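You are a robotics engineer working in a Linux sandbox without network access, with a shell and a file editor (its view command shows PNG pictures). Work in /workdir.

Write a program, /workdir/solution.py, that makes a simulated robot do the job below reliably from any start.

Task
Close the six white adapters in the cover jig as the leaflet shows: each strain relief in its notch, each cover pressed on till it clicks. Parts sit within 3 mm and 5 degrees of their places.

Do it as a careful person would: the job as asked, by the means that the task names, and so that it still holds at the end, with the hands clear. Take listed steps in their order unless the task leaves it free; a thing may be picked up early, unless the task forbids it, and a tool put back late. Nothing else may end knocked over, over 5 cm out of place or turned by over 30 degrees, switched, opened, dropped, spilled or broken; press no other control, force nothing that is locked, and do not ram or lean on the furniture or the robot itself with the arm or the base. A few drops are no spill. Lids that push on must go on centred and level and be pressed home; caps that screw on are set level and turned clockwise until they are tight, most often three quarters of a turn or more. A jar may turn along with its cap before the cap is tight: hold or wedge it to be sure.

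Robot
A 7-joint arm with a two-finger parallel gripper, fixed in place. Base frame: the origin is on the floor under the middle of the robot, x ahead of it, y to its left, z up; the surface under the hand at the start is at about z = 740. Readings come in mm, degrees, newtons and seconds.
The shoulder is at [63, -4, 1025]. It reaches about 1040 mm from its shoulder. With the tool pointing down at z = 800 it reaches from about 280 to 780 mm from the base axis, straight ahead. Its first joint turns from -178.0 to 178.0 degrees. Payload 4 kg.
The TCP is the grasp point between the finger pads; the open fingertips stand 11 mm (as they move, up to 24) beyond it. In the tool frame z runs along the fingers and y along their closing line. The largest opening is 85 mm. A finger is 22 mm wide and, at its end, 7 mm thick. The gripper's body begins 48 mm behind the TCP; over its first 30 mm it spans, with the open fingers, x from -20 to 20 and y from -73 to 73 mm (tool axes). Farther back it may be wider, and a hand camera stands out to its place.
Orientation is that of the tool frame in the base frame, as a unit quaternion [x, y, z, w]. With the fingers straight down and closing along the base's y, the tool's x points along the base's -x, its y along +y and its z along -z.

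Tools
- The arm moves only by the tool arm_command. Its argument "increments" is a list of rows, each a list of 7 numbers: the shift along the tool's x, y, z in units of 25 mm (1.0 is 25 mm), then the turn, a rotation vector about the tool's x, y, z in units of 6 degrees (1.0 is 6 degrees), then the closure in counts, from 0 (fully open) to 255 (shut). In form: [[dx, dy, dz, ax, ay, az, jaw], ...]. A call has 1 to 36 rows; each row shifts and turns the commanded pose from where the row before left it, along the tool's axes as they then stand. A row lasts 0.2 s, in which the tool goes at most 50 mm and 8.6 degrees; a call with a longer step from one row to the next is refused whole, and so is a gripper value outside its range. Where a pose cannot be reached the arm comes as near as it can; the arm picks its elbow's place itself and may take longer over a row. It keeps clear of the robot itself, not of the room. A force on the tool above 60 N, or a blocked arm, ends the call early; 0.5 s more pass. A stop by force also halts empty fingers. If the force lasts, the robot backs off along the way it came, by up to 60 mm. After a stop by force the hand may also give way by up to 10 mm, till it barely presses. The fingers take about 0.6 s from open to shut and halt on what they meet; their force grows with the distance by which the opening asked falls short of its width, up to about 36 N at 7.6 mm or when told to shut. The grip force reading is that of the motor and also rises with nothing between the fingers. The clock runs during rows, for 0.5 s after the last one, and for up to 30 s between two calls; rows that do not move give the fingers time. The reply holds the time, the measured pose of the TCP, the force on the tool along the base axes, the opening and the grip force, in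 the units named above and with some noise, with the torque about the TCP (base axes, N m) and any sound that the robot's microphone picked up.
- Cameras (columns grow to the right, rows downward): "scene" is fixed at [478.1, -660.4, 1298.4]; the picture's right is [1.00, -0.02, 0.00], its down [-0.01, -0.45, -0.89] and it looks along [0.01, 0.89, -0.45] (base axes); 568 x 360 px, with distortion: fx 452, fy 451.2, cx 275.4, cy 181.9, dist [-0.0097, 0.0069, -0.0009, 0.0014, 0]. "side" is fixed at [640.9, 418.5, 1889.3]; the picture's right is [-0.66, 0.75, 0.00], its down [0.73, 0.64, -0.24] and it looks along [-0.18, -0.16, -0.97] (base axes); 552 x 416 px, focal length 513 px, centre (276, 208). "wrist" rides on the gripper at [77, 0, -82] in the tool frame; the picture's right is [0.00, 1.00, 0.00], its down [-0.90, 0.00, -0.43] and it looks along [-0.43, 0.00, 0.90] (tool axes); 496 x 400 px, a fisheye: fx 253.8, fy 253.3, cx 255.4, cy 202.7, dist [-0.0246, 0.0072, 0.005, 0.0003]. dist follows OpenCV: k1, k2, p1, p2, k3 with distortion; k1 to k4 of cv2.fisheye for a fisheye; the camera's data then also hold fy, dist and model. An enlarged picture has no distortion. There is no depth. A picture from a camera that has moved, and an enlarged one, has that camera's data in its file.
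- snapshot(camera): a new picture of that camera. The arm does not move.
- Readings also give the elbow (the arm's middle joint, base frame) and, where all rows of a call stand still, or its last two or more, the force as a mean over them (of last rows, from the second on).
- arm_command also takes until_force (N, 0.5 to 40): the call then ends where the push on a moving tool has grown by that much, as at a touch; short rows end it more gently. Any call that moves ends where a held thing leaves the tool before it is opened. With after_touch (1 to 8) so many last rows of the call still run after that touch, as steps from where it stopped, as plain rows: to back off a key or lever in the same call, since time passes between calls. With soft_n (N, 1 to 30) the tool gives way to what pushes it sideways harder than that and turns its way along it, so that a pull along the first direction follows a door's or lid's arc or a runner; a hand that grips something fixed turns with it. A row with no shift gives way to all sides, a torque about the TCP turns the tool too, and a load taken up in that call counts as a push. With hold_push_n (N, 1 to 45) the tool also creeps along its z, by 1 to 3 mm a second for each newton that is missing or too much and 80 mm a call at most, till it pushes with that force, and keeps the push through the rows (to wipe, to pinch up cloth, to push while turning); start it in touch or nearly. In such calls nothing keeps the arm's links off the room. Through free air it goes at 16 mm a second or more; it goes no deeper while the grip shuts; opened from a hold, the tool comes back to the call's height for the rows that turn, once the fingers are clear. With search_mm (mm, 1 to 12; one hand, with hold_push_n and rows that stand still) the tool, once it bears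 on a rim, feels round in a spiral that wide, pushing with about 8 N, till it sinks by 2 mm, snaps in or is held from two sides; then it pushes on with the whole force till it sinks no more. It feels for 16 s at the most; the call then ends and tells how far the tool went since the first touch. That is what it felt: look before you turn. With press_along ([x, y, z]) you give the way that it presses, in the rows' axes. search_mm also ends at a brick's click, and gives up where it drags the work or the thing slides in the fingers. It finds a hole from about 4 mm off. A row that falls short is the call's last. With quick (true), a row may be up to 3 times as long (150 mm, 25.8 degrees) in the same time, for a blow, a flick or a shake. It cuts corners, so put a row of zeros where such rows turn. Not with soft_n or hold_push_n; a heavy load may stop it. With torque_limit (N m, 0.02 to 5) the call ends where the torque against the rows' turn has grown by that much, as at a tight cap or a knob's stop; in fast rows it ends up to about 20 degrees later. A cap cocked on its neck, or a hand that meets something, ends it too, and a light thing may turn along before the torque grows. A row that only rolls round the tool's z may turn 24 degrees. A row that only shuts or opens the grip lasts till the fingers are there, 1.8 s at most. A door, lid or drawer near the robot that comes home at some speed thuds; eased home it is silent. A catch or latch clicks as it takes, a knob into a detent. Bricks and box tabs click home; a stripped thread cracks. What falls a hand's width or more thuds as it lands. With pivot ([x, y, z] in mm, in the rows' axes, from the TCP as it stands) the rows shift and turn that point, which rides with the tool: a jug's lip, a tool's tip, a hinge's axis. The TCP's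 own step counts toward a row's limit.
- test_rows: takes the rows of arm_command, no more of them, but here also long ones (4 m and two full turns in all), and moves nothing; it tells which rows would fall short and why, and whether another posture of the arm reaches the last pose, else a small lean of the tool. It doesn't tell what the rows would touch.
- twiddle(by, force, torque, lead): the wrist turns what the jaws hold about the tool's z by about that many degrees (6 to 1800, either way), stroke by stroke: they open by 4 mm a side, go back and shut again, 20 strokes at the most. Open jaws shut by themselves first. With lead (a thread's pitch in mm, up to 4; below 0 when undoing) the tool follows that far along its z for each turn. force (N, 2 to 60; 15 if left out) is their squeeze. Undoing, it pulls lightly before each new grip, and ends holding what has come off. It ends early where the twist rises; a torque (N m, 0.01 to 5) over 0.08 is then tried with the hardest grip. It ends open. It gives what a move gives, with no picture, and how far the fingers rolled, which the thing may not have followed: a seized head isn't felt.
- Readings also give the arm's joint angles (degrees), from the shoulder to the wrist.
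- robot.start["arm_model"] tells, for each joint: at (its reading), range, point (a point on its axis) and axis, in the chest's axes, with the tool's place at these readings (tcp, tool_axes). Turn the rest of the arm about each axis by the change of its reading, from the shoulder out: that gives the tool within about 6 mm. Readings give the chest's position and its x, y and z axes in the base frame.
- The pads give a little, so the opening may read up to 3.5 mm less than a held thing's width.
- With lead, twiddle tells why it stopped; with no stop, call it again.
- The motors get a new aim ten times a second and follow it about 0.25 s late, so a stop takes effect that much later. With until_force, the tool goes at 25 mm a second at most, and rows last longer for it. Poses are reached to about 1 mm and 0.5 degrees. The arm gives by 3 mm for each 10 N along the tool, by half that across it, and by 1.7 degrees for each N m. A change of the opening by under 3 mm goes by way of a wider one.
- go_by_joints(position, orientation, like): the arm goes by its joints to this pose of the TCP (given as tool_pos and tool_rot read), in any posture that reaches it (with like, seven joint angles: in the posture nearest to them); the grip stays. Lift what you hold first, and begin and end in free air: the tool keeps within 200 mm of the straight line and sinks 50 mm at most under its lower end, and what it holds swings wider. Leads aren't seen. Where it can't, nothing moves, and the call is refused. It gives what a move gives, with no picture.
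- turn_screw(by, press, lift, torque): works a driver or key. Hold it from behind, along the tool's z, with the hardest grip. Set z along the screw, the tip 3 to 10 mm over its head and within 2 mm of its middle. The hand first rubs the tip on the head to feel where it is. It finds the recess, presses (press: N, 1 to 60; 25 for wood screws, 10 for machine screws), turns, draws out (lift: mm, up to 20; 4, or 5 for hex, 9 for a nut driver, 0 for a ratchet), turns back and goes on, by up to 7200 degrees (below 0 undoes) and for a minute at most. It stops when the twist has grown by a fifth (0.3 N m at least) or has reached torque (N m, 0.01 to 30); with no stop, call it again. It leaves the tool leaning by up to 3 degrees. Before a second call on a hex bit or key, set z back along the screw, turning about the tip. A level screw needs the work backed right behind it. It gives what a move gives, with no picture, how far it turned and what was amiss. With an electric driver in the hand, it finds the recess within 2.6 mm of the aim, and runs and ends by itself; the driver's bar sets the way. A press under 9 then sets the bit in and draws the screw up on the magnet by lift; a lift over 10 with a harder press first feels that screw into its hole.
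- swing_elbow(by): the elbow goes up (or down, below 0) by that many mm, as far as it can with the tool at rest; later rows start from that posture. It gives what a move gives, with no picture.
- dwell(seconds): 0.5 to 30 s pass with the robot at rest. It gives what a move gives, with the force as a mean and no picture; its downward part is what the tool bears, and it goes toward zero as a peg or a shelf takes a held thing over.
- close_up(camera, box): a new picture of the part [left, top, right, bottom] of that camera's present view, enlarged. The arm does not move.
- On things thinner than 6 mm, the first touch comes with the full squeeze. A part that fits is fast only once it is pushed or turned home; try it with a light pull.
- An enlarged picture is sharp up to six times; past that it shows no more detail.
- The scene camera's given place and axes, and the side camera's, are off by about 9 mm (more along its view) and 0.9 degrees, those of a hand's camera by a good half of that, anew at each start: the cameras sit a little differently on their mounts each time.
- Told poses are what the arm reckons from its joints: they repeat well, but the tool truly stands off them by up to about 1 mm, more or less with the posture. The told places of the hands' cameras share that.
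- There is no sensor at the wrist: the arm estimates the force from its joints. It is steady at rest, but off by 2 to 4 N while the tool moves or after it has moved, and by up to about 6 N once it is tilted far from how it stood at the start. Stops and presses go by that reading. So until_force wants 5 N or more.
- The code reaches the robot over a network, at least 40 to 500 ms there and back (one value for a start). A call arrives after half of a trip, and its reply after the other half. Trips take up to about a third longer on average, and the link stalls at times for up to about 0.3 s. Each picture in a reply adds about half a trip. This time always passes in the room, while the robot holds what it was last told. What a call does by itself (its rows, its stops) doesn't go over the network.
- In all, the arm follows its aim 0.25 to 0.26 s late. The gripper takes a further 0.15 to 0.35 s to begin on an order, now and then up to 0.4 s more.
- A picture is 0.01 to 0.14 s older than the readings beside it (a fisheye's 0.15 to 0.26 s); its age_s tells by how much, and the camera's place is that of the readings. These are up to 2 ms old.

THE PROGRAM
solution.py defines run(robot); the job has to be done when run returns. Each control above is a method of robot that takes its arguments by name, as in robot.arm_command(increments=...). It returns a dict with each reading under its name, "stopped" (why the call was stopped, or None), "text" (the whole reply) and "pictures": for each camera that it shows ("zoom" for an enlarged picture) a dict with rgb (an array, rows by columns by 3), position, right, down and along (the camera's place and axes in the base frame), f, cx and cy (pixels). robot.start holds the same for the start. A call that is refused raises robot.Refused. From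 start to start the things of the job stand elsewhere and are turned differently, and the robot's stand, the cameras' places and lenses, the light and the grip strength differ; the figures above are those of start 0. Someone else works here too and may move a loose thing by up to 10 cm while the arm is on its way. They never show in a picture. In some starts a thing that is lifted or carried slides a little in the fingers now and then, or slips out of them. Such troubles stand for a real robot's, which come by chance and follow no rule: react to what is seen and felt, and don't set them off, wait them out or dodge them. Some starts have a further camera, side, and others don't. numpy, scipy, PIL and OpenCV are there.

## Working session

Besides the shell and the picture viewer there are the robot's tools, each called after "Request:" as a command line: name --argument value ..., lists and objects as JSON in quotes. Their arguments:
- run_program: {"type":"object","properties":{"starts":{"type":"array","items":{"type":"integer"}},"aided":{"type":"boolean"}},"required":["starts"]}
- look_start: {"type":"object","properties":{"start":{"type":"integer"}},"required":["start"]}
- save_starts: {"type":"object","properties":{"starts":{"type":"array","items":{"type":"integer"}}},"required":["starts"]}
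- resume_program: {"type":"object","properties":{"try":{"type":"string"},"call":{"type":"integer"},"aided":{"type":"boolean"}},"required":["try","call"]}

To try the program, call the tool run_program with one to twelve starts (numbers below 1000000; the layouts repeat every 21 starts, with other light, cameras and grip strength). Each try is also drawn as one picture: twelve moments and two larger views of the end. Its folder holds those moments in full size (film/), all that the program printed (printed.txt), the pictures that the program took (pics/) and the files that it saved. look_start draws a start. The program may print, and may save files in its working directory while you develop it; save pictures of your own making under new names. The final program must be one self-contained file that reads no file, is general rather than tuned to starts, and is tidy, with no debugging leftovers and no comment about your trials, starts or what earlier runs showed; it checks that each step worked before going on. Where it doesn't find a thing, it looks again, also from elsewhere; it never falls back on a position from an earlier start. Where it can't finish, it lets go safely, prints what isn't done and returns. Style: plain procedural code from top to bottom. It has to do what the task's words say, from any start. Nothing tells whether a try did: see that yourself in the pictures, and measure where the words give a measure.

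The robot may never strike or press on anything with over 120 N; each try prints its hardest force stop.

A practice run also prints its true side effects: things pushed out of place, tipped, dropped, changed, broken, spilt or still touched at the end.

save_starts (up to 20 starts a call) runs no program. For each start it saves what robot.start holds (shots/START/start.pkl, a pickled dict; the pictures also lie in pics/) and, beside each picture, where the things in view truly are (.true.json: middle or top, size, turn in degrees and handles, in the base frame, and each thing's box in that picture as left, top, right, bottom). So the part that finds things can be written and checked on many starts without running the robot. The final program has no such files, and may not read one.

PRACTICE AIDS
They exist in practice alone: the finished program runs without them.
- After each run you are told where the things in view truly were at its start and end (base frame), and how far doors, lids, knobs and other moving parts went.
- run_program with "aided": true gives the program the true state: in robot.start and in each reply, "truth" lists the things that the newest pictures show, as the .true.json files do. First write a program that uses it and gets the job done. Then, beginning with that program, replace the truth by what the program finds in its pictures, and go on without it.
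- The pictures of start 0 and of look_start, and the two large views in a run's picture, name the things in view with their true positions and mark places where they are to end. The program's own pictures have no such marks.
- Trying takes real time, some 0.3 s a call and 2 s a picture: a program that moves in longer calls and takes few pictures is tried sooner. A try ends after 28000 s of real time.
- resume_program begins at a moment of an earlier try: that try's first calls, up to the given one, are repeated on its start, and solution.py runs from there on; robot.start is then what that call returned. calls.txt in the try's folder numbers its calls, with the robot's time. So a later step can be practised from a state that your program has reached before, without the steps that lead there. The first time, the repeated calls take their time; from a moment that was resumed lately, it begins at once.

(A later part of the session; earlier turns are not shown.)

Request:
run_program --starts '[11,19,16,1,13,17,0,2,5,10,14,6]' --aided true

```text
start 11: the program ran to its end; ended at 640 s after 407 calls; force stops 0; side effects: none; picture: runs/030_start11/film.png
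truly, at the start (base frame, mm): open white adapter middle [512.0, 295.0, 764.0], turned -90.0 degrees; open white adapter middle [512.0, 209.0, 764.0], turned -90.0 degrees; open white adapter middle [512.0, 123.0, 764.0], turned -90.0 degrees; open white adapter middle [512.0, 37.0, 764.0], turned -90.0 degrees; open white adapter middle [512.0, -49.0, 764.0], turned -90.0 degrees; open white adapter middle [512.0, -135.0, 764.0], turned -90.0 degrees; white strain relief middle [433.0, 284.0, 753.0], turned -102.0 degrees; white strain relief middle [433.0, 193.0, 753.0], turned -80.0 degrees; white strain relief middle [433.0, 111.0, 753.0], turned -98.0 degrees; white strain relief middle [433.0, 19.0, 753.0], turned -76.0 degrees; white strain relief middle [433.0, -60.0, 753.0], turned -100.0 degrees; white strain relief middle [433.0, -151.0, 753.0], turned -81.0 degrees; white adapter cover middle [338.0, 433.0, 749.0], turned -141.0 degrees; white adapter cover middle [713.0, 362.0, 749.0], turned -82.0 degrees; white adapter cover middle [695.0, 480.0, 749.0], turned -99.0 degrees; white adapter cover middle [689.0, -286.0, 749.0], turned 100.0 degrees
truly, at the end (base frame, mm): open white adapter middle [512.0, 295.0, 764.0], turned -90.0 degrees; open white adapter middle [512.0, 210.0, 764.0], turned -90.0 degrees; open white adapter middle [512.0, 124.0, 764.0], turned -91.0 degrees; open white adapter middle [512.0, 38.0, 764.0], turned -90.0 degrees; open white adapter middle [512.0, -49.0, 764.0], turned -90.0 degrees; open white adapter middle [512.0, -134.0, 764.0], turned -90.0 degrees; white strain relief middle [455.0, 279.0, 765.0], turned -90.0 degrees; white strain relief middle [454.0, 194.0, 765.0], turned -89.0 degrees; white strain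 relief middle [455.0, 108.0, 766.0], turned -90.0 degrees; white strain relief middle [454.0, 22.0, 765.0], turned -88.0 degrees; white strain relief middle [455.0, -64.0, 766.0], turned -91.0 degrees; white strain relief middle [454.0, -151.0, 765.0], turned -87.0 degrees; white adapter cover middle [512.0, 295.0, 776.0], turned -90.0 degrees; white adapter cover middle [512.0, 124.0, 776.0], turned -90.0 degrees; white adapter cover middle [512.0, 210.0, 776.0], turned -90.0 degrees; white adapter cover middle [512.0, 38.0, 776.0], turned -91.0 degrees

start 19: the program ran to its end; ended at 1159 s after 795 calls; force stops 0; side effects: none; picture: runs/030_start19/film.png
truly, at the start (base frame, mm): open white adapter middle [330.0, 606.0, 764.0], turned -45.0 degrees; open white adapter middle [391.0, 545.0, 764.0], turned -45.0 degrees; open white adapter middle [452.0, 484.0, 764.0], turned -45.0 degrees; open white adapter middle [513.0, 424.0, 764.0], turned -45.0 degrees; open white adapter middle [573.0, 363.0, 764.0], turned -45.0 degrees; open white adapter middle [634.0, 302.0, 764.0], turned -45.0 degrees; white strain relief middle [282.0, 543.0, 753.0], turned -57.0 degrees; white strain relief middle [347.0, 478.0, 753.0], turned -35.0 degrees; white strain relief middle [405.0, 420.0, 753.0], turned -53.0 degrees; white strain relief middle [470.0, 355.0, 753.0], turned -31.0 degrees; white strain relief middle [526.0, 299.0, 753.0], turned -55.0 degrees; white strain relief middle [590.0, 235.0, 753.0], turned -36.0 degrees; white adapter cover middle [94.0, 631.0, 749.0], turned -168.0 degrees; white adapter cover middle [222.0, 693.0, 749.0], turned 28.0 degrees; white adapter cover middle [396.0, 784.0, 749.0], turned -137.0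 degrees; white adapter cover middle [832.0, 225.0, 749.0], turned 73.0 degrees
truly, at the end (base frame, mm): open white adapter middle [331.0, 606.0, 764.0], turned -44.0 degrees; open white adapter middle [391.0, 545.0, 764.0], turned -45.0 degrees; open white adapter middle [452.0, 484.0, 764.0], turned -45.0 degrees; open white adapter middle [622.0, 197.0, 762.0], turned -67.0 degrees; open white adapter middle [565.0, 362.0, 769.0], turned -40.0 degrees; open white adapter middle [635.0, 302.0, 764.0], turned -44.0 degrees; white strain relief middle [302.0, 554.0, 765.0], turned -43.0 degrees; white strain relief middle [362.0, 493.0, 765.0], turned -45.0 degrees; white strain relief middle [423.0, 432.0, 765.0], turned -45.0 degrees; white strain relief middle [575.0, 160.0, 764.0], turned -75.0 degrees; white strain relief middle [541.0, 306.0, 768.0], turned -28.0 degrees; white strain relief middle [606.0, 250.0, 765.0], turned -44.0 degrees; white adapter cover middle [331.0, 606.0, 776.0], turned -44.0 degrees; white adapter cover middle [391.0, 545.0, 776.0], turned -45.0 degrees; white adapter cover middle [363.0, 727.0, 749.0], turned -107.0 degrees; white adapter cover middle [646.0, 130.0, 749.0], turned -52.0 degrees

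start 16: the program ran to its end; ended at 707 s after 461 calls; force stops 0; side effects: none; picture: runs/030_start16/film.png
truly, at the start (base frame, mm): open white adapter middle [366.0, 500.0, 764.0], turned -45.0 degrees; open white adapter middle [426.0, 439.0, 764.0], turned -45.0 degrees; open white adapter middle [487.0, 378.0, 764.0], turned -45.0 degrees; open white adapter middle [548.0, 317.0, 764.0], turned -45.0 degrees; open white adapter middle [609.0, 257.0, 764.0], turned -45.0 degrees; open white adapter middle [670.0, 196.0, 764.0], turned -45.0 degrees; white strain relief middle [318.0, 437.0, 753.0], turned -57.0 degrees; white strain relief middle [383.0, 372.0, 753.0], turned -35.0 degrees; white strain relief middle [440.0, 314.0, 753.0], turned -53.0 degrees; white strain relief middle [505.0, 249.0, 753.0], turned -31.0 degrees; white strain relief middle [561.0, 193.0, 753.0], turned -55.0 degrees; white strain relief middle [626.0, 129.0, 753.0], turned -36.0 degrees; white adapter cover middle [155.0, 468.0, 749.0], turned 116.0 degrees; white adapter cover middle [225.0, 605.0, 749.0], turned 16.0 degrees; white adapter cover middle [292.0, 744.0, 749.0], turned -106.0 degrees; white adapter cover middle [800.0, 123.0, 749.0], turned -51.0 degrees
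truly, at the end (base frame, mm): open white adapter middle [366.0, 500.0, 764.0], turned -45.0 degrees; open white adapter middle [426.0, 439.0, 764.0], turned -46.0 degrees; open white adapter middle [487.0, 378.0, 764.0], turned -45.0 degrees; open white adapter middle [547.0, 318.0, 764.0], turned -45.0 degrees; open white adapter middle [608.0, 256.0, 764.0], turned -45.0 degrees; open white adapter middle [669.0, 195.0, 764.0], turned -46.0 degrees; white strain relief middle [336.0, 448.0, 766.0], turned -45.0 degrees; white strain relief middle [396.0, 387.0, 765.0], turned -44.0 degrees; white strain relief middle [457.0, 326.0, 765.0], turned -46.0 degrees; white strain relief middle [518.0, 266.0, 765.0], turned -44.0 degrees; white strain relief middle [579.0, 204.0, 765.0], turned -45.0 degrees; white strain relief middle [639.0, 144.0, 766.0], turned -44.0 degrees; white adapter cover middle [366.0, 500.0, 776.0], turned -45.0 degrees; white adapter cover middle [426.0, 439.0, 776.0], turned -46.0 degrees; white adapter cover middle [487.0, 378.0, 776.0], turned -45.0 degrees; white adapter cover middle [608.0, 256.0, 776.0], turned -46.0 degrees

start 1: the program ran to its end; ended at 876 s after 495 calls; force stops 0; side effects: none; picture: runs/030_start1/film.png
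truly, at the start (base frame, mm): open white adapter middle [260.0, 535.0, 764.0], turned -45.0 degrees; open white adapter middle [320.0, 474.0, 764.0], turned -45.0 degrees; open white adapter middle [381.0, 414.0, 764.0], turned -45.0 degrees; open white adapter middle [442.0, 353.0, 764.0], turned -45.0 degrees; open white adapter middle [503.0, 292.0, 764.0], turned -45.0 degrees; open white adapter middle [564.0, 231.0, 764.0], turned -45.0 degrees; white strain relief middle [212.0, 472.0, 753.0], turned -57.0 degrees; white strain relief middle [276.0, 407.0, 753.0], turned -35.0 degrees; white strain relief middle [334.0, 350.0, 753.0], turned -53.0 degrees; white strain relief middle [399.0, 285.0, 753.0], turned -31.0 degrees; white strain relief middle [455.0, 228.0, 753.0], turned -55.0 degrees; white strain relief middle [520.0, 164.0, 753.0], turned -36.0 degrees; white adapter cover middle [52.0, 554.0, 749.0], turned 23.0 degrees; white adapter cover middle [151.0, 629.0, 749.0], turned 41.0 degrees; white adapter cover middle [266.0, 717.0, 749.0], turned -177.0 degrees; white adapter cover middle [608.0, 117.0, 749.0], turned -55.0 degrees
truly, at the end (base frame, mm): open white adapter middle [259.0, 535.0, 764.0], turned -45.0 degrees; open white adapter middle [320.0, 474.0, 764.0], turned -45.0 degrees; open white adapter middle [381.0, 413.0, 764.0], turned -45.0 degrees; open white adapter middle [442.0, 352.0, 764.0], turned -45.0 degrees; open white adapter middle [503.0, 292.0, 764.0], turned -45.0 degrees; open white adapter middle [564.0, 231.0, 764.0], turned -44.0 degrees; white strain relief middle [230.0, 483.0, 766.0], turned -45.0 degrees; white strain relief middle [291.0, 421.0, 765.0], turned -45.0 degrees; white strain relief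 middle [352.0, 361.0, 766.0], turned -45.0 degrees; white strain relief middle [412.0, 299.0, 765.0], turned -44.0 degrees; white strain relief middle [474.0, 239.0, 765.0], turned -44.0 degrees; white strain relief middle [535.0, 178.0, 766.0], turned -41.0 degrees; white adapter cover middle [259.0, 535.0, 776.0], turned -45.0 degrees; white adapter cover middle [320.0, 474.0, 776.0], turned -45.0 degrees; white adapter cover middle [381.0, 413.0, 776.0], turned -45.0 degrees; white adapter cover middle [503.0, 292.0, 776.0], turned -45.0 degrees

start 13: the program ran to its end; ended at 640 s after 394 calls; force stops 0; side effects: none; picture: runs/030_start13/film.png
truly, at the start (base frame, mm): open white adapter middle [295.0, 500.0, 764.0], turned -45.0 degrees; open white adapter middle [356.0, 439.0, 764.0], turned -45.0 degrees; open white adapter middle [416.0, 378.0, 764.0], turned -45.0 degrees; open white adapter middle [477.0, 317.0, 764.0], turned -45.0 degrees; open white adapter middle [538.0, 257.0, 764.0], turned -45.0 degrees; open white adapter middle [599.0, 196.0, 764.0], turned -45.0 degrees; white strain relief middle [247.0, 437.0, 753.0], turned -57.0 degrees; white strain relief middle [312.0, 372.0, 753.0], turned -35.0 degrees; white strain relief middle [369.0, 314.0, 753.0], turned -53.0 degrees; white strain relief middle [434.0, 249.0, 753.0], turned -31.0 degrees; white strain relief middle [491.0, 193.0, 753.0], turned -55.0 degrees; white strain relief middle [555.0, 129.0, 753.0], turned -36.0 degrees; white adapter cover middle [194.0, 574.0, 749.0], turned 125.0 degrees; white adapter cover middle [89.0, 443.0, 749.0], turned 71.0 degrees; white adapter cover middle [359.0, 701.0, 749.0], turned 47.0 degrees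; white adapter cover middle [777.0, 133.0, 749.0], turned 111.0 degrees
truly, at the end (base frame, mm): open white adapter middle [295.0, 500.0, 764.0], turned -45.0 degrees; open white adapter middle [355.0, 439.0, 764.0], turned -45.0 degrees; open white adapter middle [416.0, 377.0, 764.0], turned -45.0 degrees; open white adapter middle [477.0, 318.0, 764.0], turned -45.0 degrees; open white adapter middle [538.0, 257.0, 764.0], turned -45.0 degrees; open white adapter middle [599.0, 196.0, 764.0], turned -45.0 degrees; white strain relief middle [266.0, 448.0, 765.0], turned -44.0 degrees; white strain relief middle [326.0, 387.0, 765.0], turned -45.0 degrees; white strain relief middle [387.0, 325.0, 765.0], turned -45.0 degrees; white strain relief middle [448.0, 266.0, 765.0], turned -44.0 degrees; white strain relief middle [509.0, 205.0, 766.0], turned -46.0 degrees; white strain relief middle [570.0, 144.0, 765.0], turned -45.0 degrees; white adapter cover middle [355.0, 439.0, 776.0], turned -45.0 degrees; white adapter cover middle [295.0, 500.0, 776.0], turned -45.0 degrees; white adapter cover middle [416.0, 377.0, 776.0], turned -45.0 degrees; white adapter cover middle [477.0, 318.0, 776.0], turned -45.0 degrees

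start 17: the program ran to its end; ended at 841 s after 505 calls; force stops 0; side effects: none; picture: runs/030_start17/film.png
truly, at the start (base frame, mm): open white adapter middle [512.0, 95.0, 764.0], turned -90.0 degrees; open white adapter middle [512.0, 9.0, 764.0], turned -90.0 degrees; open white adapter middle [512.0, -77.0, 764.0], turned -90.0 degrees; open white adapter middle [512.0, -163.0, 764.0], turned -90.0 degrees; open white adapter middle [512.0, -249.0, 764.0], turned -90.0 degrees; open white adapter middle [512.0, -335.0, 764.0], turned -90.0 degrees; white strain relief middle [433.0, 84.0, 753.0], turned -102.0 degrees; white strain relief middle [433.0, -7.0, 753.0], turned -80.0 degrees; white strain relief middle [433.0, -89.0, 753.0], turned -98.0 degrees; white strain relief middle [434.0, -181.0, 753.0], turned -76.0 degrees; white strain relief middle [433.0, -260.0, 753.0], turned -100.0 degrees; white strain relief middle [433.0, -351.0, 753.0], turned -81.0 degrees; white adapter cover middle [332.0, 183.0, 749.0], turned -159.0 degrees; white adapter cover middle [448.0, 234.0, 749.0], turned 156.0 degrees; white adapter cover middle [688.0, 182.0, 749.0], turned -136.0 degrees; white adapter cover middle [700.0, -495.0, 749.0], turned 66.0 degrees
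truly, at the end (base frame, mm): open white adapter middle [512.0, 95.0, 764.0], turned -90.0 degrees; open white adapter middle [512.0, 9.0, 764.0], turned -90.0 degrees; open white adapter middle [512.0, -77.0, 764.0], turned -90.0 degrees; open white adapter middle [512.0, -163.0, 764.0], turned -90.0 degrees; open white adapter middle [512.0, -249.0, 764.0], turned -90.0 degrees; open white adapter middle [511.0, -335.0, 764.0], turned -90.0 degrees; white strain relief middle [454.0, 78.0, 766.0], turned -89.0 degrees; white strain relief middle [454.0, -7.0, 765.0], turned -90.0 degrees; white strain relief middle [455.0, -92.0, 766.0], turned -91.0 degrees; white strain relief middle [454.0, -179.0, 765.0], turned -91.0 degrees; white strain relief middle [455.0, -265.0, 765.0], turned -89.0 degrees; white strain relief middle [453.0, -352.0, 766.0], turned -84.0 degrees; white adapter cover middle [512.0, 95.0, 776.0], turned -90.0 degrees; white adapter cover middle [512.0, 9.0, 776.0], turned -90.0 degrees; white adapter cover middle [512.0, -77.0, 776.0], turned -91.0 degrees; white adapter cover middle [512.0, -163.0, 776.0], turned -90.0 degrees

start 0: the program ran to its end; ended at 707 s after 435 calls; force stops 0; side effects: none; picture: runs/030_start0/film.png
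truly, at the start (base frame, mm): open white adapter middle [366.0, 500.0, 764.0], turned -45.0 degrees; open white adapter middle [426.0, 439.0, 764.0], turned -45.0 degrees; open white adapter middle [487.0, 378.0, 764.0], turned -45.0 degrees; open white adapter middle [548.0, 317.0, 764.0], turned -45.0 degrees; open white adapter middle [609.0, 257.0, 764.0], turned -45.0 degrees; open white adapter middle [670.0, 196.0, 764.0], turned -45.0 degrees; white strain relief middle [318.0, 437.0, 753.0], turned -57.0 degrees; white strain relief middle [383.0, 372.0, 753.0], turned -35.0 degrees; white strain relief middle [440.0, 314.0, 753.0], turned -53.0 degrees; white strain relief middle [505.0, 249.0, 753.0], turned -31.0 degrees; white strain relief middle [561.0, 193.0, 753.0], turned -55.0 degrees; white strain relief middle [626.0, 129.0, 753.0], turned -36.0 degrees; white adapter cover middle [188.0, 452.0, 749.0], turned 18.0 degrees; white adapter cover middle [225.0, 576.0, 749.0], turned 22.0 degrees; white adapter cover middle [406.0, 672.0, 749.0], turned 19.0 degrees; white adapter cover middle [898.0, 160.0, 749.0], turned 82.0 degrees
truly, at the end (base frame, mm): open white adapter middle [365.0, 499.0, 764.0], turned -45.0 degrees; open white adapter middle [427.0, 439.0, 764.0], turned -45.0 degrees; open white adapter middle [487.0, 378.0, 764.0], turned -44.0 degrees; open white adapter middle [549.0, 318.0, 764.0], turned -45.0 degrees; open white adapter middle [609.0, 257.0, 764.0], turned -45.0 degrees; open white adapter middle [670.0, 195.0, 764.0], turned -44.0 degrees; white strain relief middle [336.0, 447.0, 765.0], turned -46.0 degrees; white strain relief middle [397.0, 387.0, 765.0], turned -45.0 degrees; white strain relief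 middle [459.0, 325.0, 765.0], turned -43.0 degrees; white strain relief middle [520.0, 265.0, 765.0], turned -43.0 degrees; white strain relief middle [580.0, 205.0, 765.0], turned -44.0 degrees; white strain relief middle [641.0, 142.0, 766.0], turned -40.0 degrees; white adapter cover middle [365.0, 499.0, 776.0], turned -46.0 degrees; white adapter cover middle [427.0, 439.0, 776.0], turned -45.0 degrees; white adapter cover middle [487.0, 378.0, 776.0], turned -44.0 degrees; white adapter cover middle [549.0, 318.0, 776.0], turned -45.0 degrees

start 2: the program ran to its end; ended at 891 s after 514 calls; force stops 0; side effects: none; picture: runs/030_start2/film.png
truly, at the start (base frame, mm): open white adapter middle [295.0, 641.0, 764.0], turned -45.0 degrees; open white adapter middle [356.0, 581.0, 764.0], turned -45.0 degrees; open white adapter middle [416.0, 520.0, 764.0], turned -45.0 degrees; open white adapter middle [477.0, 459.0, 764.0], turned -45.0 degrees; open white adapter middle [538.0, 398.0, 764.0], turned -45.0 degrees; open white adapter middle [599.0, 337.0, 764.0], turned -45.0 degrees; white strain relief middle [247.0, 578.0, 753.0], turned -57.0 degrees; white strain relief middle [312.0, 513.0, 753.0], turned -35.0 degrees; white strain relief middle [369.0, 456.0, 753.0], turned -53.0 degrees; white strain relief middle [434.0, 391.0, 753.0], turned -31.0 degrees; white strain relief middle [491.0, 334.0, 753.0], turned -55.0 degrees; white strain relief middle [555.0, 270.0, 753.0], turned -36.0 degrees; white adapter cover middle [127.0, 660.0, 749.0], turned -1.0 degrees; white adapter cover middle [229.0, 875.0, 749.0], turned -113.0 degrees; white adapter cover middle [353.0, 831.0, 749.0], turned -64.0 degrees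; white adapter cover middle [767.0, 430.0, 749.0], turned 147.0 degrees
truly, at the end (base frame, mm): open white adapter middle [295.0, 640.0, 764.0], turned -45.0 degrees; open white adapter middle [356.0, 580.0, 764.0], turned -44.0 degrees; open white adapter middle [416.0, 519.0, 764.0], turned -45.0 degrees; open white adapter middle [477.0, 459.0, 764.0], turned -45.0 degrees; open white adapter middle [538.0, 398.0, 764.0], turned -44.0 degrees; open white adapter middle [599.0, 337.0, 764.0], turned -44.0 degrees; white strain relief middle [266.0, 588.0, 765.0], turned -44.0 degrees; white strain relief middle [328.0, 527.0, 766.0], turned -40.0 degrees; white strain relief middle [387.0, 467.0, 765.0], turned -44.0 degrees; white strain relief middle [448.0, 407.0, 766.0], turned -45.0 degrees; white strain relief middle [510.0, 346.0, 765.0], turned -44.0 degrees; white strain relief middle [570.0, 284.0, 765.0], turned -46.0 degrees; white adapter cover middle [295.0, 640.0, 776.0], turned -45.0 degrees; white adapter cover middle [416.0, 519.0, 776.0], turned -45.0 degrees; white adapter cover middle [356.0, 580.0, 777.0], turned -44.0 degrees; white adapter cover middle [477.0, 459.0, 776.0], turned -45.0 degrees

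start 5: the program ran to its end; ended at 780 s after 443 calls; force stops 0; side effects: none; picture: runs/030_start5/film.png
truly, at the start (base frame, mm): open white adapter middle [260.0, 606.0, 764.0], turned -45.0 degrees; open white adapter middle [320.0, 545.0, 764.0], turned -45.0 degrees; open white adapter middle [381.0, 484.0, 764.0], turned -45.0 degrees; open white adapter middle [442.0, 424.0, 764.0], turned -45.0 degrees; open white adapter middle [503.0, 363.0, 764.0], turned -45.0 degrees; open white adapter middle [564.0, 302.0, 764.0], turned -45.0 degrees; white strain relief middle [212.0, 543.0, 753.0], turned -57.0 degrees; white strain relief middle [276.0, 478.0, 753.0], turned -35.0 degrees; white strain relief middle [334.0, 420.0, 753.0], turned -53.0 degrees; white strain relief middle [399.0, 355.0, 753.0], turned -31.0 degrees; white strain relief middle [455.0, 299.0, 753.0], turned -55.0 degrees; white strain relief middle [520.0, 235.0, 753.0], turned -36.0 degrees; white adapter cover middle [20.0, 597.0, 749.0], turned -11.0 degrees; white adapter cover middle [159.0, 693.0, 749.0], turned 39.0 degrees; white adapter cover middle [302.0, 802.0, 749.0], turned -80.0 degrees; white adapter cover middle [755.0, 223.0, 749.0], turned 83.0 degrees
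truly, at the end (base frame, mm): open white adapter middle [259.0, 606.0, 764.0], turned -44.0 degrees; open white adapter middle [320.0, 544.0, 764.0], turned -44.0 degrees; open white adapter middle [381.0, 484.0, 764.0], turned -45.0 degrees; open white adapter middle [442.0, 423.0, 764.0], turned -45.0 degrees; open white adapter middle [503.0, 362.0, 764.0], turned -44.0 degrees; open white adapter middle [563.0, 302.0, 764.0], turned -45.0 degrees; white strain relief middle [231.0, 554.0, 765.0], turned -44.0 degrees; white strain relief middle [291.0, 491.0, 765.0], turned -44.0 degrees; white strain relief middle [352.0, 432.0, 765.0], turned -45.0 degrees; white strain relief middle [413.0, 371.0, 765.0], turned -43.0 degrees; white strain relief middle [474.0, 310.0, 766.0], turned -45.0 degrees; white strain relief middle [534.0, 249.0, 765.0], turned -45.0 degrees; white adapter cover middle [259.0, 606.0, 776.0], turned -45.0 degrees; white adapter cover middle [320.0, 544.0, 776.0], turned -45.0 degrees; white adapter cover middle [381.0, 484.0, 776.0], turned -45.0 degrees; white adapter cover middle [442.0, 423.0, 776.0], turned -45.0 degrees

start 10: the program ran to its end; ended at 952 s after 490 calls; force stops 0; side effects: none; picture: runs/030_start10/film.png
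truly, at the start (base frame, mm): open white adapter middle [366.0, 571.0, 764.0], turned -45.0 degrees; open white adapter middle [426.0, 510.0, 764.0], turned -45.0 degrees; open white adapter middle [487.0, 449.0, 764.0], turned -45.0 degrees; open white adapter middle [548.0, 388.0, 764.0], turned -45.0 degrees; open white adapter middle [609.0, 327.0, 764.0], turned -45.0 degrees; open white adapter middle [670.0, 267.0, 764.0], turned -45.0 degrees; white strain relief middle [318.0, 507.0, 753.0], turned -57.0 degrees; white strain relief middle [383.0, 442.0, 753.0], turned -35.0 degrees; white strain relief middle [440.0, 385.0, 753.0], turned -53.0 degrees; white strain relief middle [505.0, 320.0, 753.0], turned -31.0 degrees; white strain relief middle [561.0, 264.0, 753.0], turned -55.0 degrees; white strain relief middle [626.0, 199.0, 753.0], turned -36.0 degrees; white adapter cover middle [186.0, 541.0, 749.0], turned -134.0 degrees; white adapter cover middle [262.0, 670.0, 749.0], turned -129.0 degrees; white adapter cover middle [356.0, 786.0, 749.0], turned -20.0 degrees; white adapter cover middle [911.0, 289.0, 749.0], turned 24.0 degrees
truly, at the end (base frame, mm): open white adapter middle [366.0, 571.0, 764.0], turned -45.0 degrees; open white adapter middle [426.0, 510.0, 764.0], turned -45.0 degrees; open white adapter middle [487.0, 449.0, 764.0], turned -45.0 degrees; open white adapter middle [548.0, 388.0, 764.0], turned -45.0 degrees; open white adapter middle [609.0, 328.0, 764.0], turned -45.0 degrees; open white adapter middle [670.0, 267.0, 764.0], turned -45.0 degrees; white strain relief middle [337.0, 519.0, 766.0], turned -46.0 degrees; white strain relief middle [396.0, 458.0, 765.0], turned -43.0 degrees; white strain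 relief middle [458.0, 397.0, 765.0], turned -45.0 degrees; white strain relief middle [519.0, 336.0, 766.0], turned -42.0 degrees; white strain relief middle [580.0, 276.0, 765.0], turned -45.0 degrees; white strain relief middle [640.0, 214.0, 765.0], turned -45.0 degrees; white adapter cover middle [366.0, 571.0, 776.0], turned -45.0 degrees; white adapter cover middle [426.0, 510.0, 776.0], turned -46.0 degrees; white adapter cover middle [487.0, 449.0, 776.0], turned -45.0 degrees; white adapter cover middle [548.0, 388.0, 776.0], turned -45.0 degrees

start 14: the program ran to its end; ended at 847 s after 505 calls; force stops 0; side effects: none; picture: runs/030_start14/film.png
truly, at the start (base frame, mm): open white adapter middle [366.0, 571.0, 764.0], turned -45.0 degrees; open white adapter middle [426.0, 510.0, 764.0], turned -45.0 degrees; open white adapter middle [487.0, 449.0, 764.0], turned -45.0 degrees; open white adapter middle [548.0, 388.0, 764.0], turned -45.0 degrees; open white adapter middle [609.0, 327.0, 764.0], turned -45.0 degrees; open white adapter middle [670.0, 267.0, 764.0], turned -45.0 degrees; white strain relief middle [318.0, 507.0, 753.0], turned -57.0 degrees; white strain relief middle [383.0, 442.0, 753.0], turned -35.0 degrees; white strain relief middle [440.0, 385.0, 753.0], turned -53.0 degrees; white strain relief middle [505.0, 320.0, 753.0], turned -31.0 degrees; white strain relief middle [561.0, 264.0, 753.0], turned -55.0 degrees; white strain relief middle [626.0, 199.0, 753.0], turned -36.0 degrees; white adapter cover middle [198.0, 515.0, 749.0], turned -51.0 degrees; white adapter cover middle [156.0, 728.0, 749.0], turned -60.0 degrees; white adapter cover middle [348.0, 795.0, 749.0], turned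 37.0 degrees; white adapter cover middle [848.0, 325.0, 749.0], turned -124.0 degrees
truly, at the end (base frame, mm): open white adapter middle [365.0, 571.0, 764.0], turned -45.0 degrees; open white adapter middle [426.0, 510.0, 764.0], turned -46.0 degrees; open white adapter middle [487.0, 449.0, 764.0], turned -45.0 degrees; open white adapter middle [548.0, 389.0, 764.0], turned -46.0 degrees; open white adapter middle [609.0, 327.0, 764.0], turned -45.0 degrees; open white adapter middle [669.0, 267.0, 764.0], turned -45.0 degrees; white strain relief middle [336.0, 520.0, 766.0], turned -46.0 degrees; white strain relief middle [396.0, 458.0, 765.0], turned -43.0 degrees; white strain relief middle [457.0, 397.0, 765.0], turned -44.0 degrees; white strain relief middle [518.0, 337.0, 765.0], turned -42.0 degrees; white strain relief middle [579.0, 275.0, 765.0], turned -45.0 degrees; white strain relief middle [640.0, 215.0, 765.0], turned -45.0 degrees; white adapter cover middle [365.0, 571.0, 776.0], turned -45.0 degrees; white adapter cover middle [426.0, 510.0, 776.0], turned -46.0 degrees; white adapter cover middle [487.0, 449.0, 776.0], turned -45.0 degrees; white adapter cover middle [548.0, 389.0, 776.0], turned -46.0 degrees

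start 6: the program ran to its end; ended at 744 s after 451 calls; force stops 0; side effects: none; picture: runs/030_start6/film.png
truly, at the start (base frame, mm): open white adapter middle [330.0, 465.0, 764.0], turned -45.0 degrees; open white adapter middle [391.0, 404.0, 764.0], turned -45.0 degrees; open white adapter middle [452.0, 343.0, 764.0], turned -45.0 degrees; open white adapter middle [513.0, 282.0, 764.0], turned -45.0 degrees; open white adapter middle [573.0, 221.0, 764.0], turned -45.0 degrees; open white adapter middle [634.0, 161.0, 764.0], turned -45.0 degrees; white strain relief middle [282.0, 401.0, 753.0], turned -57.0 degrees; white strain relief middle [347.0, 336.0, 753.0], turned -35.0 degrees; white strain relief middle [405.0, 279.0, 753.0], turned -53.0 degrees; white strain relief middle [470.0, 214.0, 753.0], turned -31.0 degrees; white strain relief middle [526.0, 158.0, 753.0], turned -55.0 degrees; white strain relief middle [590.0, 93.0, 753.0], turned -36.0 degrees; white adapter cover middle [171.0, 550.0, 749.0], turned 16.0 degrees; white adapter cover middle [331.0, 605.0, 749.0], turned 160.0 degrees; white adapter cover middle [199.0, 694.0, 749.0], turned -169.0 degrees; white adapter cover middle [913.0, 118.0, 749.0], turned 27.0 degrees
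truly, at the end (base frame, mm): open white adapter middle [331.0, 464.0, 764.0], turned -44.0 degrees; open white adapter middle [391.0, 404.0, 764.0], turned -45.0 degrees; open white adapter middle [452.0, 343.0, 764.0], turned -45.0 degrees; open white adapter middle [513.0, 282.0, 764.0], turned -45.0 degrees; open white adapter middle [573.0, 222.0, 764.0], turned -45.0 degrees; open white adapter middle [635.0, 160.0, 764.0], turned -45.0 degrees; white strain relief middle [302.0, 412.0, 766.0], turned -45.0 degrees; white strain relief middle [361.0, 351.0, 765.0], turned -45.0 degrees; white strain relief middle [423.0, 290.0, 765.0], turned -44.0 degrees; white strain relief middle [483.0, 230.0, 765.0], turned -43.0 degrees; white strain relief middle [544.0, 170.0, 766.0], turned -44.0 degrees; white strain relief middle [606.0, 107.0, 765.0], turned -40.0 degrees; white adapter cover middle [331.0, 464.0, 776.0], turned -45.0 degrees; white adapter cover middle [452.0, 343.0, 776.0], turned -45.0 degrees; white adapter cover middle [391.0, 404.0, 776.0], turned -45.0 degrees; white adapter cover middle [513.0, 282.0, 776.0], turned -45.0 degrees
```

```bash
cd /workdir; python3 my/tab.py runs/030*
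```

```text
# 030_start0 6 of 6
  0 12/-6/0 p7:3.1 p7:3.0 p7:5.4 g(0 0 0/0 0) PUT c(0 0 0/-1 0)
  1 12/0/0 g(1 1 0/1 0) PUT c(0 1 1/0 1)
  2 17/-6/0 g(0 1 -2/0 2) PUT c(1 1 -3/1 3) c(1 1 -1/2 2)
  3 12/7/0 g(1 0 -1/1 0) PUT c(2 1 1/2 1)
  4 12/-4/0 g(0 -1 0/0 0) PUT c(1 0 -2/1 2)
  5 12/0/-20 g(0 0 -1/0 0) PUT c(3 0 -3/3 3) c(4 1 -1/5 1) c(5 0 0/5 0) c(4 0 0/5 0) c(4 -1 -1/5 1)
# 030_start1 2x the hand did not get where it should (stoppe; 6 of 6
  0 12/-4/0 g(0 -1 1/0 0) PUT c(0 -1 1/0 0)
  1 12/-6/0 g(0 1 1/0 1) PUT c(0 1 5/0 4) c(1 1 5/0 4) c(1 0 5/1 4) c(0 1 4/0 3) c(0 1 5/0 4)
  2 12/-6/0 g(0 0 1/0 0) PUT c(0 0 0/0 0)
  3 12/0/0 g(0 1 2/0 2) PUT c(0 1 7/0 6) c(1 1 6/1 6) c(0 1 6/1 6) c(1 2 7/1 6) c(1 2 6/1 6)
  4 17/-6/0 g(0 1 1/1 2) PUT c(0 2 -1/1 3)
  5 12/7/0 g(4 0 -2/4 2) PUT c(3 0 -2/3 3) c(5 0 -2/5 3) c(5 0 -1/5 2) c(5 0 0/5 1) c(4 0 0/4 1)
# 030_start10 2x the hand did not get where it should (stoppe; a cover is no longer where it was; 6 of 6
  0 17/-6/0 g(-1 -1 1/-1 1) PUT c(-1 -1 0/-1 1)
  1 12/7/0 g(-1 0 1/-1 1) PUT c(2 2 4/2 3) c(2 2 3/2 3) c(2 1 2/2 2)
  2 12/-4/0 g(0 1 0/0 0) PUT c(1 1 -4/1 4) c(0 1 -2/0 4)
  3 12/0/-20 g(0 0 0/0 0) PUT c(3 0 -1/3 2)
  4 12/-6/0 g(0 0 1/0 0) PUT c(0 1 0/0 1)
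  5 12/0/20 g(0 0 1/0 0) PUT c(0 0 3/0 2)
# 030_start11 6 of 6
  0 12/-6/0 g(0 0 0/0 0) PUT c(0 0 1/0 0)
  1 12/0/0 g(1 1 1/0 1) PUT c(1 1 5/1 4) c(1 1 4/1 4) c(1 1 3/1 3)
  2 17/-6/0 g(0 0 1/0 0) PUT c(0 0 0/0 0)
  3 12/7/0 g(1 1 0/1 1) PUT c(4 1 2/4 1) c(2 1 1/2 2)
  4 12/-4/0 g(0 -1 1/0 0) PUT c(0 -1 1/-1 1)
  5 12/0/-20 g(3 0 -1/3 1) PUT c(3 0 -1/3 2)
# 030_start13 6 of 6
  0 17/-6/0 g(1 0 0/1 1) PUT c(1 0 -1/1 2)
  1 17/0/0 g(0 0 2/-1 1) PUT c(-1 0 6/-1 4) c(0 0 4/-1 3) c(0 0 3/0 2)
  2 12/-4/0 g(0 0 1/-1 0) PUT c(0 0 1/0 0)
  3 12/-6/0 g(2 0 2/2 1) PUT c(2 0 1/1 0)
  4 12/-6/0 g(-1 0 0/-1 0) PUT c(-1 0 0/-1 1)
  5 12/0/0 g(0 0 2/0 0) PUT c(0 0 3/0 3)
# 030_start14 6 of 6
  0 17/-6/0 p7:3.2 g(-1 -2 0/-1 2) PUT c(-1 -1 2/-1 1)
  1 12/7/0 g(0 0 0/0 0) PUT c(3 1 4/2 2) c(3 1 2/2 1) c(2 0 1/2 0)
  2 12/-4/0 g(0 0 0/0 0) PUT c(1 0 -1/1 2)
  3 12/0/-20 g(4 1 0/4 0) PUT c(4 1 -1/4 1) c(4 0 -2/4 2) c(4 1 -1/3 1) c(3 1 0/3 0)
  4 12/-6/0 g(0 1 0/0 1) PUT c(0 1 1/0 1)
  5 12/0/20 g(0 0 0/0 0) PUT c(1 0 2/0 1)
# 030_start16 the hand did not get where it should (stoppe; 6 of 6
  0 12/-4/0 g(-1 1 2/-1 1) PUT c(0 -1 1/0 0)
  1 12/-6/0 g(0 0 1/0 1) PUT c(0 0 4/0 2) c(1 0 2/1 1)
  2 12/-6/0 g(-1 0 1/-1 0) PUT c(-1 0 2/-1 1)
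  3 12/0/0 p7:2.7 g(1 0 1/1 0) PUT c(1 1 3/1 2)
  4 17/-6/0 g(0 0 2/0 1) PUT c(0 1 -2/0 3)
  5 12/7/0 g(0 0 1/0 1) PUT c(4 0 0/5 1) c(4 0 0/4 1) c(4 0 1/4 0) c(4 1 0/3 1) c(2 0 2/1 0)
# 030_start17 6 of 6
  0 12/-4/0 g(1 0 0/1 1) PUT c(0 0 0/1 1)
  1 12/-6/0 g(0 0 0/0 0) PUT c(0 0 1/0 1)
  2 12/-6/0 g(0 0 -1/0 1) PUT c(0 0 0/-1 0)
  3 12/0/0 g(0 2 1/0 2) PUT c(0 2 1/-1 2)
  4 17/-6/0 g(1 0 -1/1 1) PUT c(1 0 -1/1 1)
  5 12/7/0 g(6 0 2/6 2) g(7 0 -1/6 1) g(7 0 -1/7 1) g(7 -1 0/7 1) g(7 0 0/7 0) WIRE g(6 0 1/7 2) g(7 0 0/7 1) g(7 0 11/6 2) g(7 -1 9/7 3) g(7 1 2/8 2) PUT c(7 1 2/7 2) c(6 0 
# 030_start19 18x no cover can be taken as it lies; a cover slipped in the fingers; 8x adapter 4 was not found in its place; 2x the strain relief of adapter 5 is not in its; 2x the hand did not get where it should (stoppe; 4 of 6
  0 17/-6/0 g(0 0 1/1 0) PUT c(1 0 0/2 1)
  1 17/0/0 g(0 1 0/0 1) PUT c(0 0 3/0 4)
  2 12/-4/0 g(0 1 -1/0 2)
  3 12/-6/0 g(1 0 0/1 0) PUT POP, POP
  4 12/-6/0 g(0 -1 0/0 1) PUT c(None/17 41) c(None/17 41)
  5 12/0/0 g(0 0 0/0 0) PUT c(-1 5 7/-1 8) c(-1 5 7/0 8) c(1 1 8/1 7) c(1 0 4/1 4)
# 030_start2 the cover of adapter 2 does not click; 6 of 6
  0 12/-4/0 g(1 0 0/1 1) PUT c(0 0 -1/0 1)
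  1 12/0/-20 g(4 0 0/4 1) PUT POP p30:-2.7 POP c(4 0 -13/4 2) c(4 0 -2/5 3) c(4 0 -1/4 2) c(4 0 -1/5 1) c(5 0 -1/5 1)
  2 12/-6/0 g(0 1 0/0 1) PUT c(0 0 0/1 1)
  3 12/0/20 g(0 0 1/0 0) PUT c(0 0 2/0 3)
  4 17/-6/0 p7:2.8 p7:2.9 p7:5.5 p7:2.9 p7:5.7 g(0 2 0/0 3) g(0 1 -1/0 1) g(-1 0 0/-1 1) g(-1 0 -1/-2 1) g(1 -1 0/1 1) PUT c(0 0 -1/0 1)
  5 17/0/0 g(-1 2 1/-1 2) PUT c(-2 2 0/-2 2)
# 030_start5 6 of 6
  0 17/-6/0 g(0 0 1/0 1) PUT c(1 0 1/1 1)
  1 17/0/0 g(-1 2 1/-1 2) PUT c(0 1 6/-1 7) c(0 1 5/-1 5) c(1 1 4/0 5) c(1 1 4/0 4) c(1 1 3/0 3)
  2 12/-4/0 g(0 0 -1/0 0) PUT c(0 0 0/0 0)
  3 12/-6/0 p7:3.4 g(1 1 0/1 1) PUT c(2 0 -1/2 0)
  4 12/-6/0 g(0 0 -1/0 1) PUT c(0 0 -7/0 0) c(0 0 -1/0 1)
  5 12/0/0 g(0 0 0/0 0) PUT c(0 1 0/0 2)
# 030_start6 6 of 6
  0 12/-6/0 g(0 -1 1/0 1) PUT c(-1 0 -1/0 1)
  1 12/0/0 g(1 0 0/1 0) PUT c(0 1 2/0 2)
  2 17/-6/0 g(0 0 0/0 0) PUT c(0 0 -1/1 0)
  3 12/7/0 g(2 2 0/2 1) PUT c(2 2 1/2 2)
  4 12/-4/0 g(0 0 -1/0 1) PUT c(1 -1 -2/1 1)
  5 12/0/-20 g(0 0 0/0 0) PUT c(4 0 -2/3 2) c(4 1 -2/4 2) c(4 0 -1/4 1) c(4 0 -1/5 1) c(5 0 0/5 0)
```

```bash
cd /workdir; grep -nE "Setb|POP|pop|^== (shift|nudge|put|confirm)|^survey|plan_n|free_spot" runs/030_start19/printed.txt | uniq | head -40 | cut -c1-190; echo; grep -B14 -A8 "heard.*pop" runs/030_start19/moves.txt | head -60 | cut -c1-200
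```

```text
87:survey (1) -> ([-18.71 352.46 10.2 72.45 -0 0], [-152.87 399.18 11.28 -122.97 -0 0], [170.08 293.75 9.5 -92.16 -0 0])
88:free_spot  -> [-160 400 11 260 0 0]
89:== shift_cover ([-152.87 399.18 11.28 -122.97 -0 0], [0 0 5.02 180 -0 0], [-160 400 11 260 0 0]) t=254.2 call 156
99:survey (1) -> ([-18.85 352.41 10.47 72.45 -0 0], [-159.25 400.7 11.47 -99.86 -0 0], [169.96 293.78 9.88 -92.23 -0 0])
105:== put_cover_on ([0.86 0 -5.74 0.22 0.1 0], 0) t=295.9 call 183
111:== confirm_cover (0) t=312.1 call 193
117:survey (1) -> ([-18.95 352.6 10.79 72.49 -0 0], [169.8 293.83 9.87 -92.2 -0 0])
123:== put_cover_on ([-0.25 0 -4.33 0.09 0.1 0], 1) t=332.8 call 210
129:== confirm_cover (1) t=347.5 call 220
134:survey (1) -> ([169.91 293.68 10.09 -92.23 -0 0])
135:plan_nudge  -> [217.39 334.84 19.89 0 48 0 207.39 335.23 19.89 0 48 0 194.26 339.38]
136:== nudge_cover ([169.91 293.68 10.09 -92.23 -0 0], [217.39 334.84 19.89 0 48 0 207.39 335.23 19.89 0 48 0 194.26 339.38]) t=354.4 call 228
141:survey (1) -> ([116.44 280.47 9.83 -66.84 -0 0])
142:plan_nudge  -> [151.86 315.03 21.98 30 30 0 142.66 311.09 21.98 30 30 0 139.95 310.69]
143:== nudge_cover ([116.44 280.47 9.83 -66.84 -0 0], [151.86 315.03 21.98 30 30 0 142.66 311.09 21.98 30 30 0 139.95 310.69]) t=382.4 call 241
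148:survey (1) -> ([105.71 276.33 10.08 -61.89 -0 0])
149:plan_nudge  -> None
150:Setback: no cover can be taken as it lies
153:survey (0) -> ([106.04 278.27 9.83 -61.93 -0 0])
157:survey (1) -> ([105.51 276.28 9.59 -61.85 -0 0])
158:plan_nudge  -> None
159:Setback: no cover can be taken as it lies
162:survey (0) -> ([105.95 278.14 10.09 -61.93 -0 0])
166:survey (1) -> ([105.63 276.26 9.75 -61.96 -0 0])
167:plan_nudge  -> None
168:Setback: no cover can be taken as it lies
171:survey (0) -> ([105.74 278.37 9.62 -61.93 -0 0])
177:survey (-1) -> ([-144.4 -390.95 10.6 139 -0 0], [-30 -374.54 9.54 -98.16 -0 0], [79.42 -410.39 9.63 117.9 -0 0])
178:free_spot  -> [-140 -400 11 100 0 0]
179:== shift_cover ([-144.4 -390.95 10.6 139 -0 0], [0 0 5.02 180 -0 0], [-140 -400 11 100 0 0]) t=462.4 call 292
189:survey (-1) -> ([-139.81 -400.24 10.77 99.93 -0 0], [-29.82 -374.55 9.76 -98.21 -0 0], [79.45 -410.37 9.52 117.91 -0 0])
195:== put_cover_on ([0.64 0 -5.52 -0.16 -0.11 -0], 5) t=508.5 call 319
201:== confirm_cover (5) t=523.4 call 329
207:survey (-1) -> ([-30.05 -374.57 10.13 -98.29 -0 0], [79.34 -410.38 9.58 117.9 -0 0])
213:== put_cover_on ([0.66 0 -5.18 0.05 -0.05 0], 4) t=546.6 call 346
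219:== confirm_cover (4) t=562.9 call 356
224:survey (-1) -> ([79.48 -410.33 9.64 117.93 -0 0])
225:free_spot  -> [0 -360 11 120 0 0]
226:== shift_cover ([79.48 -410.33 9.64 117.93 -0 0], [3.57 -0 7.72 180 22 0], [0 -360 11 120 0 0]) t=569.4 call 364
234:survey (-1) -> ([-0.51 -359.19 9.74 119.59 -0 0])

measure_cover ([-1.44 -45.51 25 0 -0 0]) -> [-3.37 -44.71 36.41 -0.43 0.12 0.54]
measure_cover ([95.14 262.74 25 -60 -0 0]) -> [105.92 278.67 9.77 -61.98 -0 0]
   399 t=631.6 move3 f=None at [-50.57 -0.13 215.17 -0.16 23.92 -0.16] err [-0.57 -0.13 0.17 -0.16 -0.08 -0.16] F [2.0, 0.1, -2.5] w 84.8 j [46, 25, -3, 95, 4, 36, -6] 
survey (0) -> ([-3.37 -44.71 36.41 -0.43 0.12 0.54], [105.92 278.67 9.77 -61.98 -0 0])
free_spot  -> [-120 -340 11 0 0 0]
== shift_cover ([-3.37 -44.71 36.41 -0.43 0.12 0.54], [0 0 5.02 0 -0 0], [-120 -340 11 0 0 0]) t=631.6 call 400
== pick_cover ([-3.37 -44.71 36.41 -0.43 0.12 0.54], [0 0 5.02 0 -0 0]) t=631.6 call 400
   401 t=634.9 move3 f=None at [-2.39 -44.88 95.97 -0.22 0.14 0.93] err [0.99 -0.12 -0.47 0.2 0.02 0.4] F [0.8, -1.2, -2.1] w 79.3 j [41, 53, -4, 61, 2, 66, 1] 
measure_cover ([-3.37 -44.71 36.41 -0.43 0.12 0.54]) -> [-3.92 -45.09 37.04 -0.55 -0.16 0.22]
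   403 t=636.6 move1 f=None at [-4.16 -44.38 72.07 -0.22 -0.06 0.15] err [-0.25 0.73 -0 0.33 0.09 -0.07] F [0.2, 0.5, -0.6] w 79.3 j [41, 54, -3, 62, 3, 64, 0] 
   404 t=638.6 move1 f=9 at [-3.81 -45.01 54.27 -0.73 -0.06 0.15] err [0.1 0.09 0.2 -0.18 0.09 -0.07] F [1.4, 0.4, -2.0] w 79.3 j [41, 56, -3, 63, 3, 61, 0] 
   405 t=640.4 move1 f=9 at [-3.53 -45.72 42.37 -0.73 -0.06 0.15] err [0.38 -0.62 0.3 -0.18 0.09 -0.07] F [1.3, -0.6, -0.9] w 79.3 j [41, 57, -3, 64, 3, 60, 0] 
   406 t=642.3 move0 f=None at [-3.24 -45.16 43.07 -0.73 -0.06 0.15] err  F [1.0, -0.6, 2.1] w 58.0 j [41, 56, -3, 64, 3, 60, 0] 
pick_cover ([-3.37 -44.71 36.41 -0.43 0.12 0.54], [0 0 5.02 0 -0 0]) -> [-0.39 0 -5.32 0.18 -0.09 0]
   !! 407 ['heard: pop, pop']
   407 t=646.1 move3 f=None at [-119.46 -340.79 73.97 -0.37 -0.11 0.04] err [0.15 -0.79 -0.03 -0.19 -0.2 0.04] F [0.6, -0.6, -1.8] w 58.0 j [10, 51, -5, 69, 5, 60, 29] 
   408 t=647.7 move1 f=None at [-120.59 -339.94 30.77 0.14 0.15 0.06] err [-0.98 0.07 -0.56 0.32 0.06 0.06] F [0.9, 0.1, -2.7] w 58.0 j [10, 54, -5, 71, 5, 54, 29] 
   409 t=650.8 move1 f=6 at [-118.12 -340.15 13.97 -0.37 -0.38 0.28] err [1.5 -0.15 4.24 -0.19 -0.47 0.28] F [2.7, -0.7, -0.3] w 58.0 j [10, 56, -5, 70, 5, 54, 29] STOP stopped in row 12:
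press ([-119.61 -340 16.32 -0.18 0.09 0], 6, 2) -> -2.36
   410 t=652.2 move0 f=None at [-118.33 -340.51 13.87 -0.37 -0.42 0.17] err  F [2.9, -1.3, -0.9] w 78.8 j [10, 56, -5, 70, 5, 54, 29] 
   411 t=653.8 move1 f=None at [-118.19 -340.22 68.97 -0.37 -0.42 0.17] err [0.14 0.28 0.1 0 0 0] F [0.7, -1.0, -1.5] w 78.8 j [10, 52, -5, 69, 5, 60, 29] 
== survey (0) t=653.8 call 411
   412 t=657.2 move3 f=None at [-130.76 -0.07 215.17 -0.08 8.03 -0.1] err [-0.76 -0.07 0.17 -0.08 0.03 -0.1] F [1.1, 0.1, -3.6] w 85.3 j [42, 24, -8, 92, 5, 56, -7] 
```

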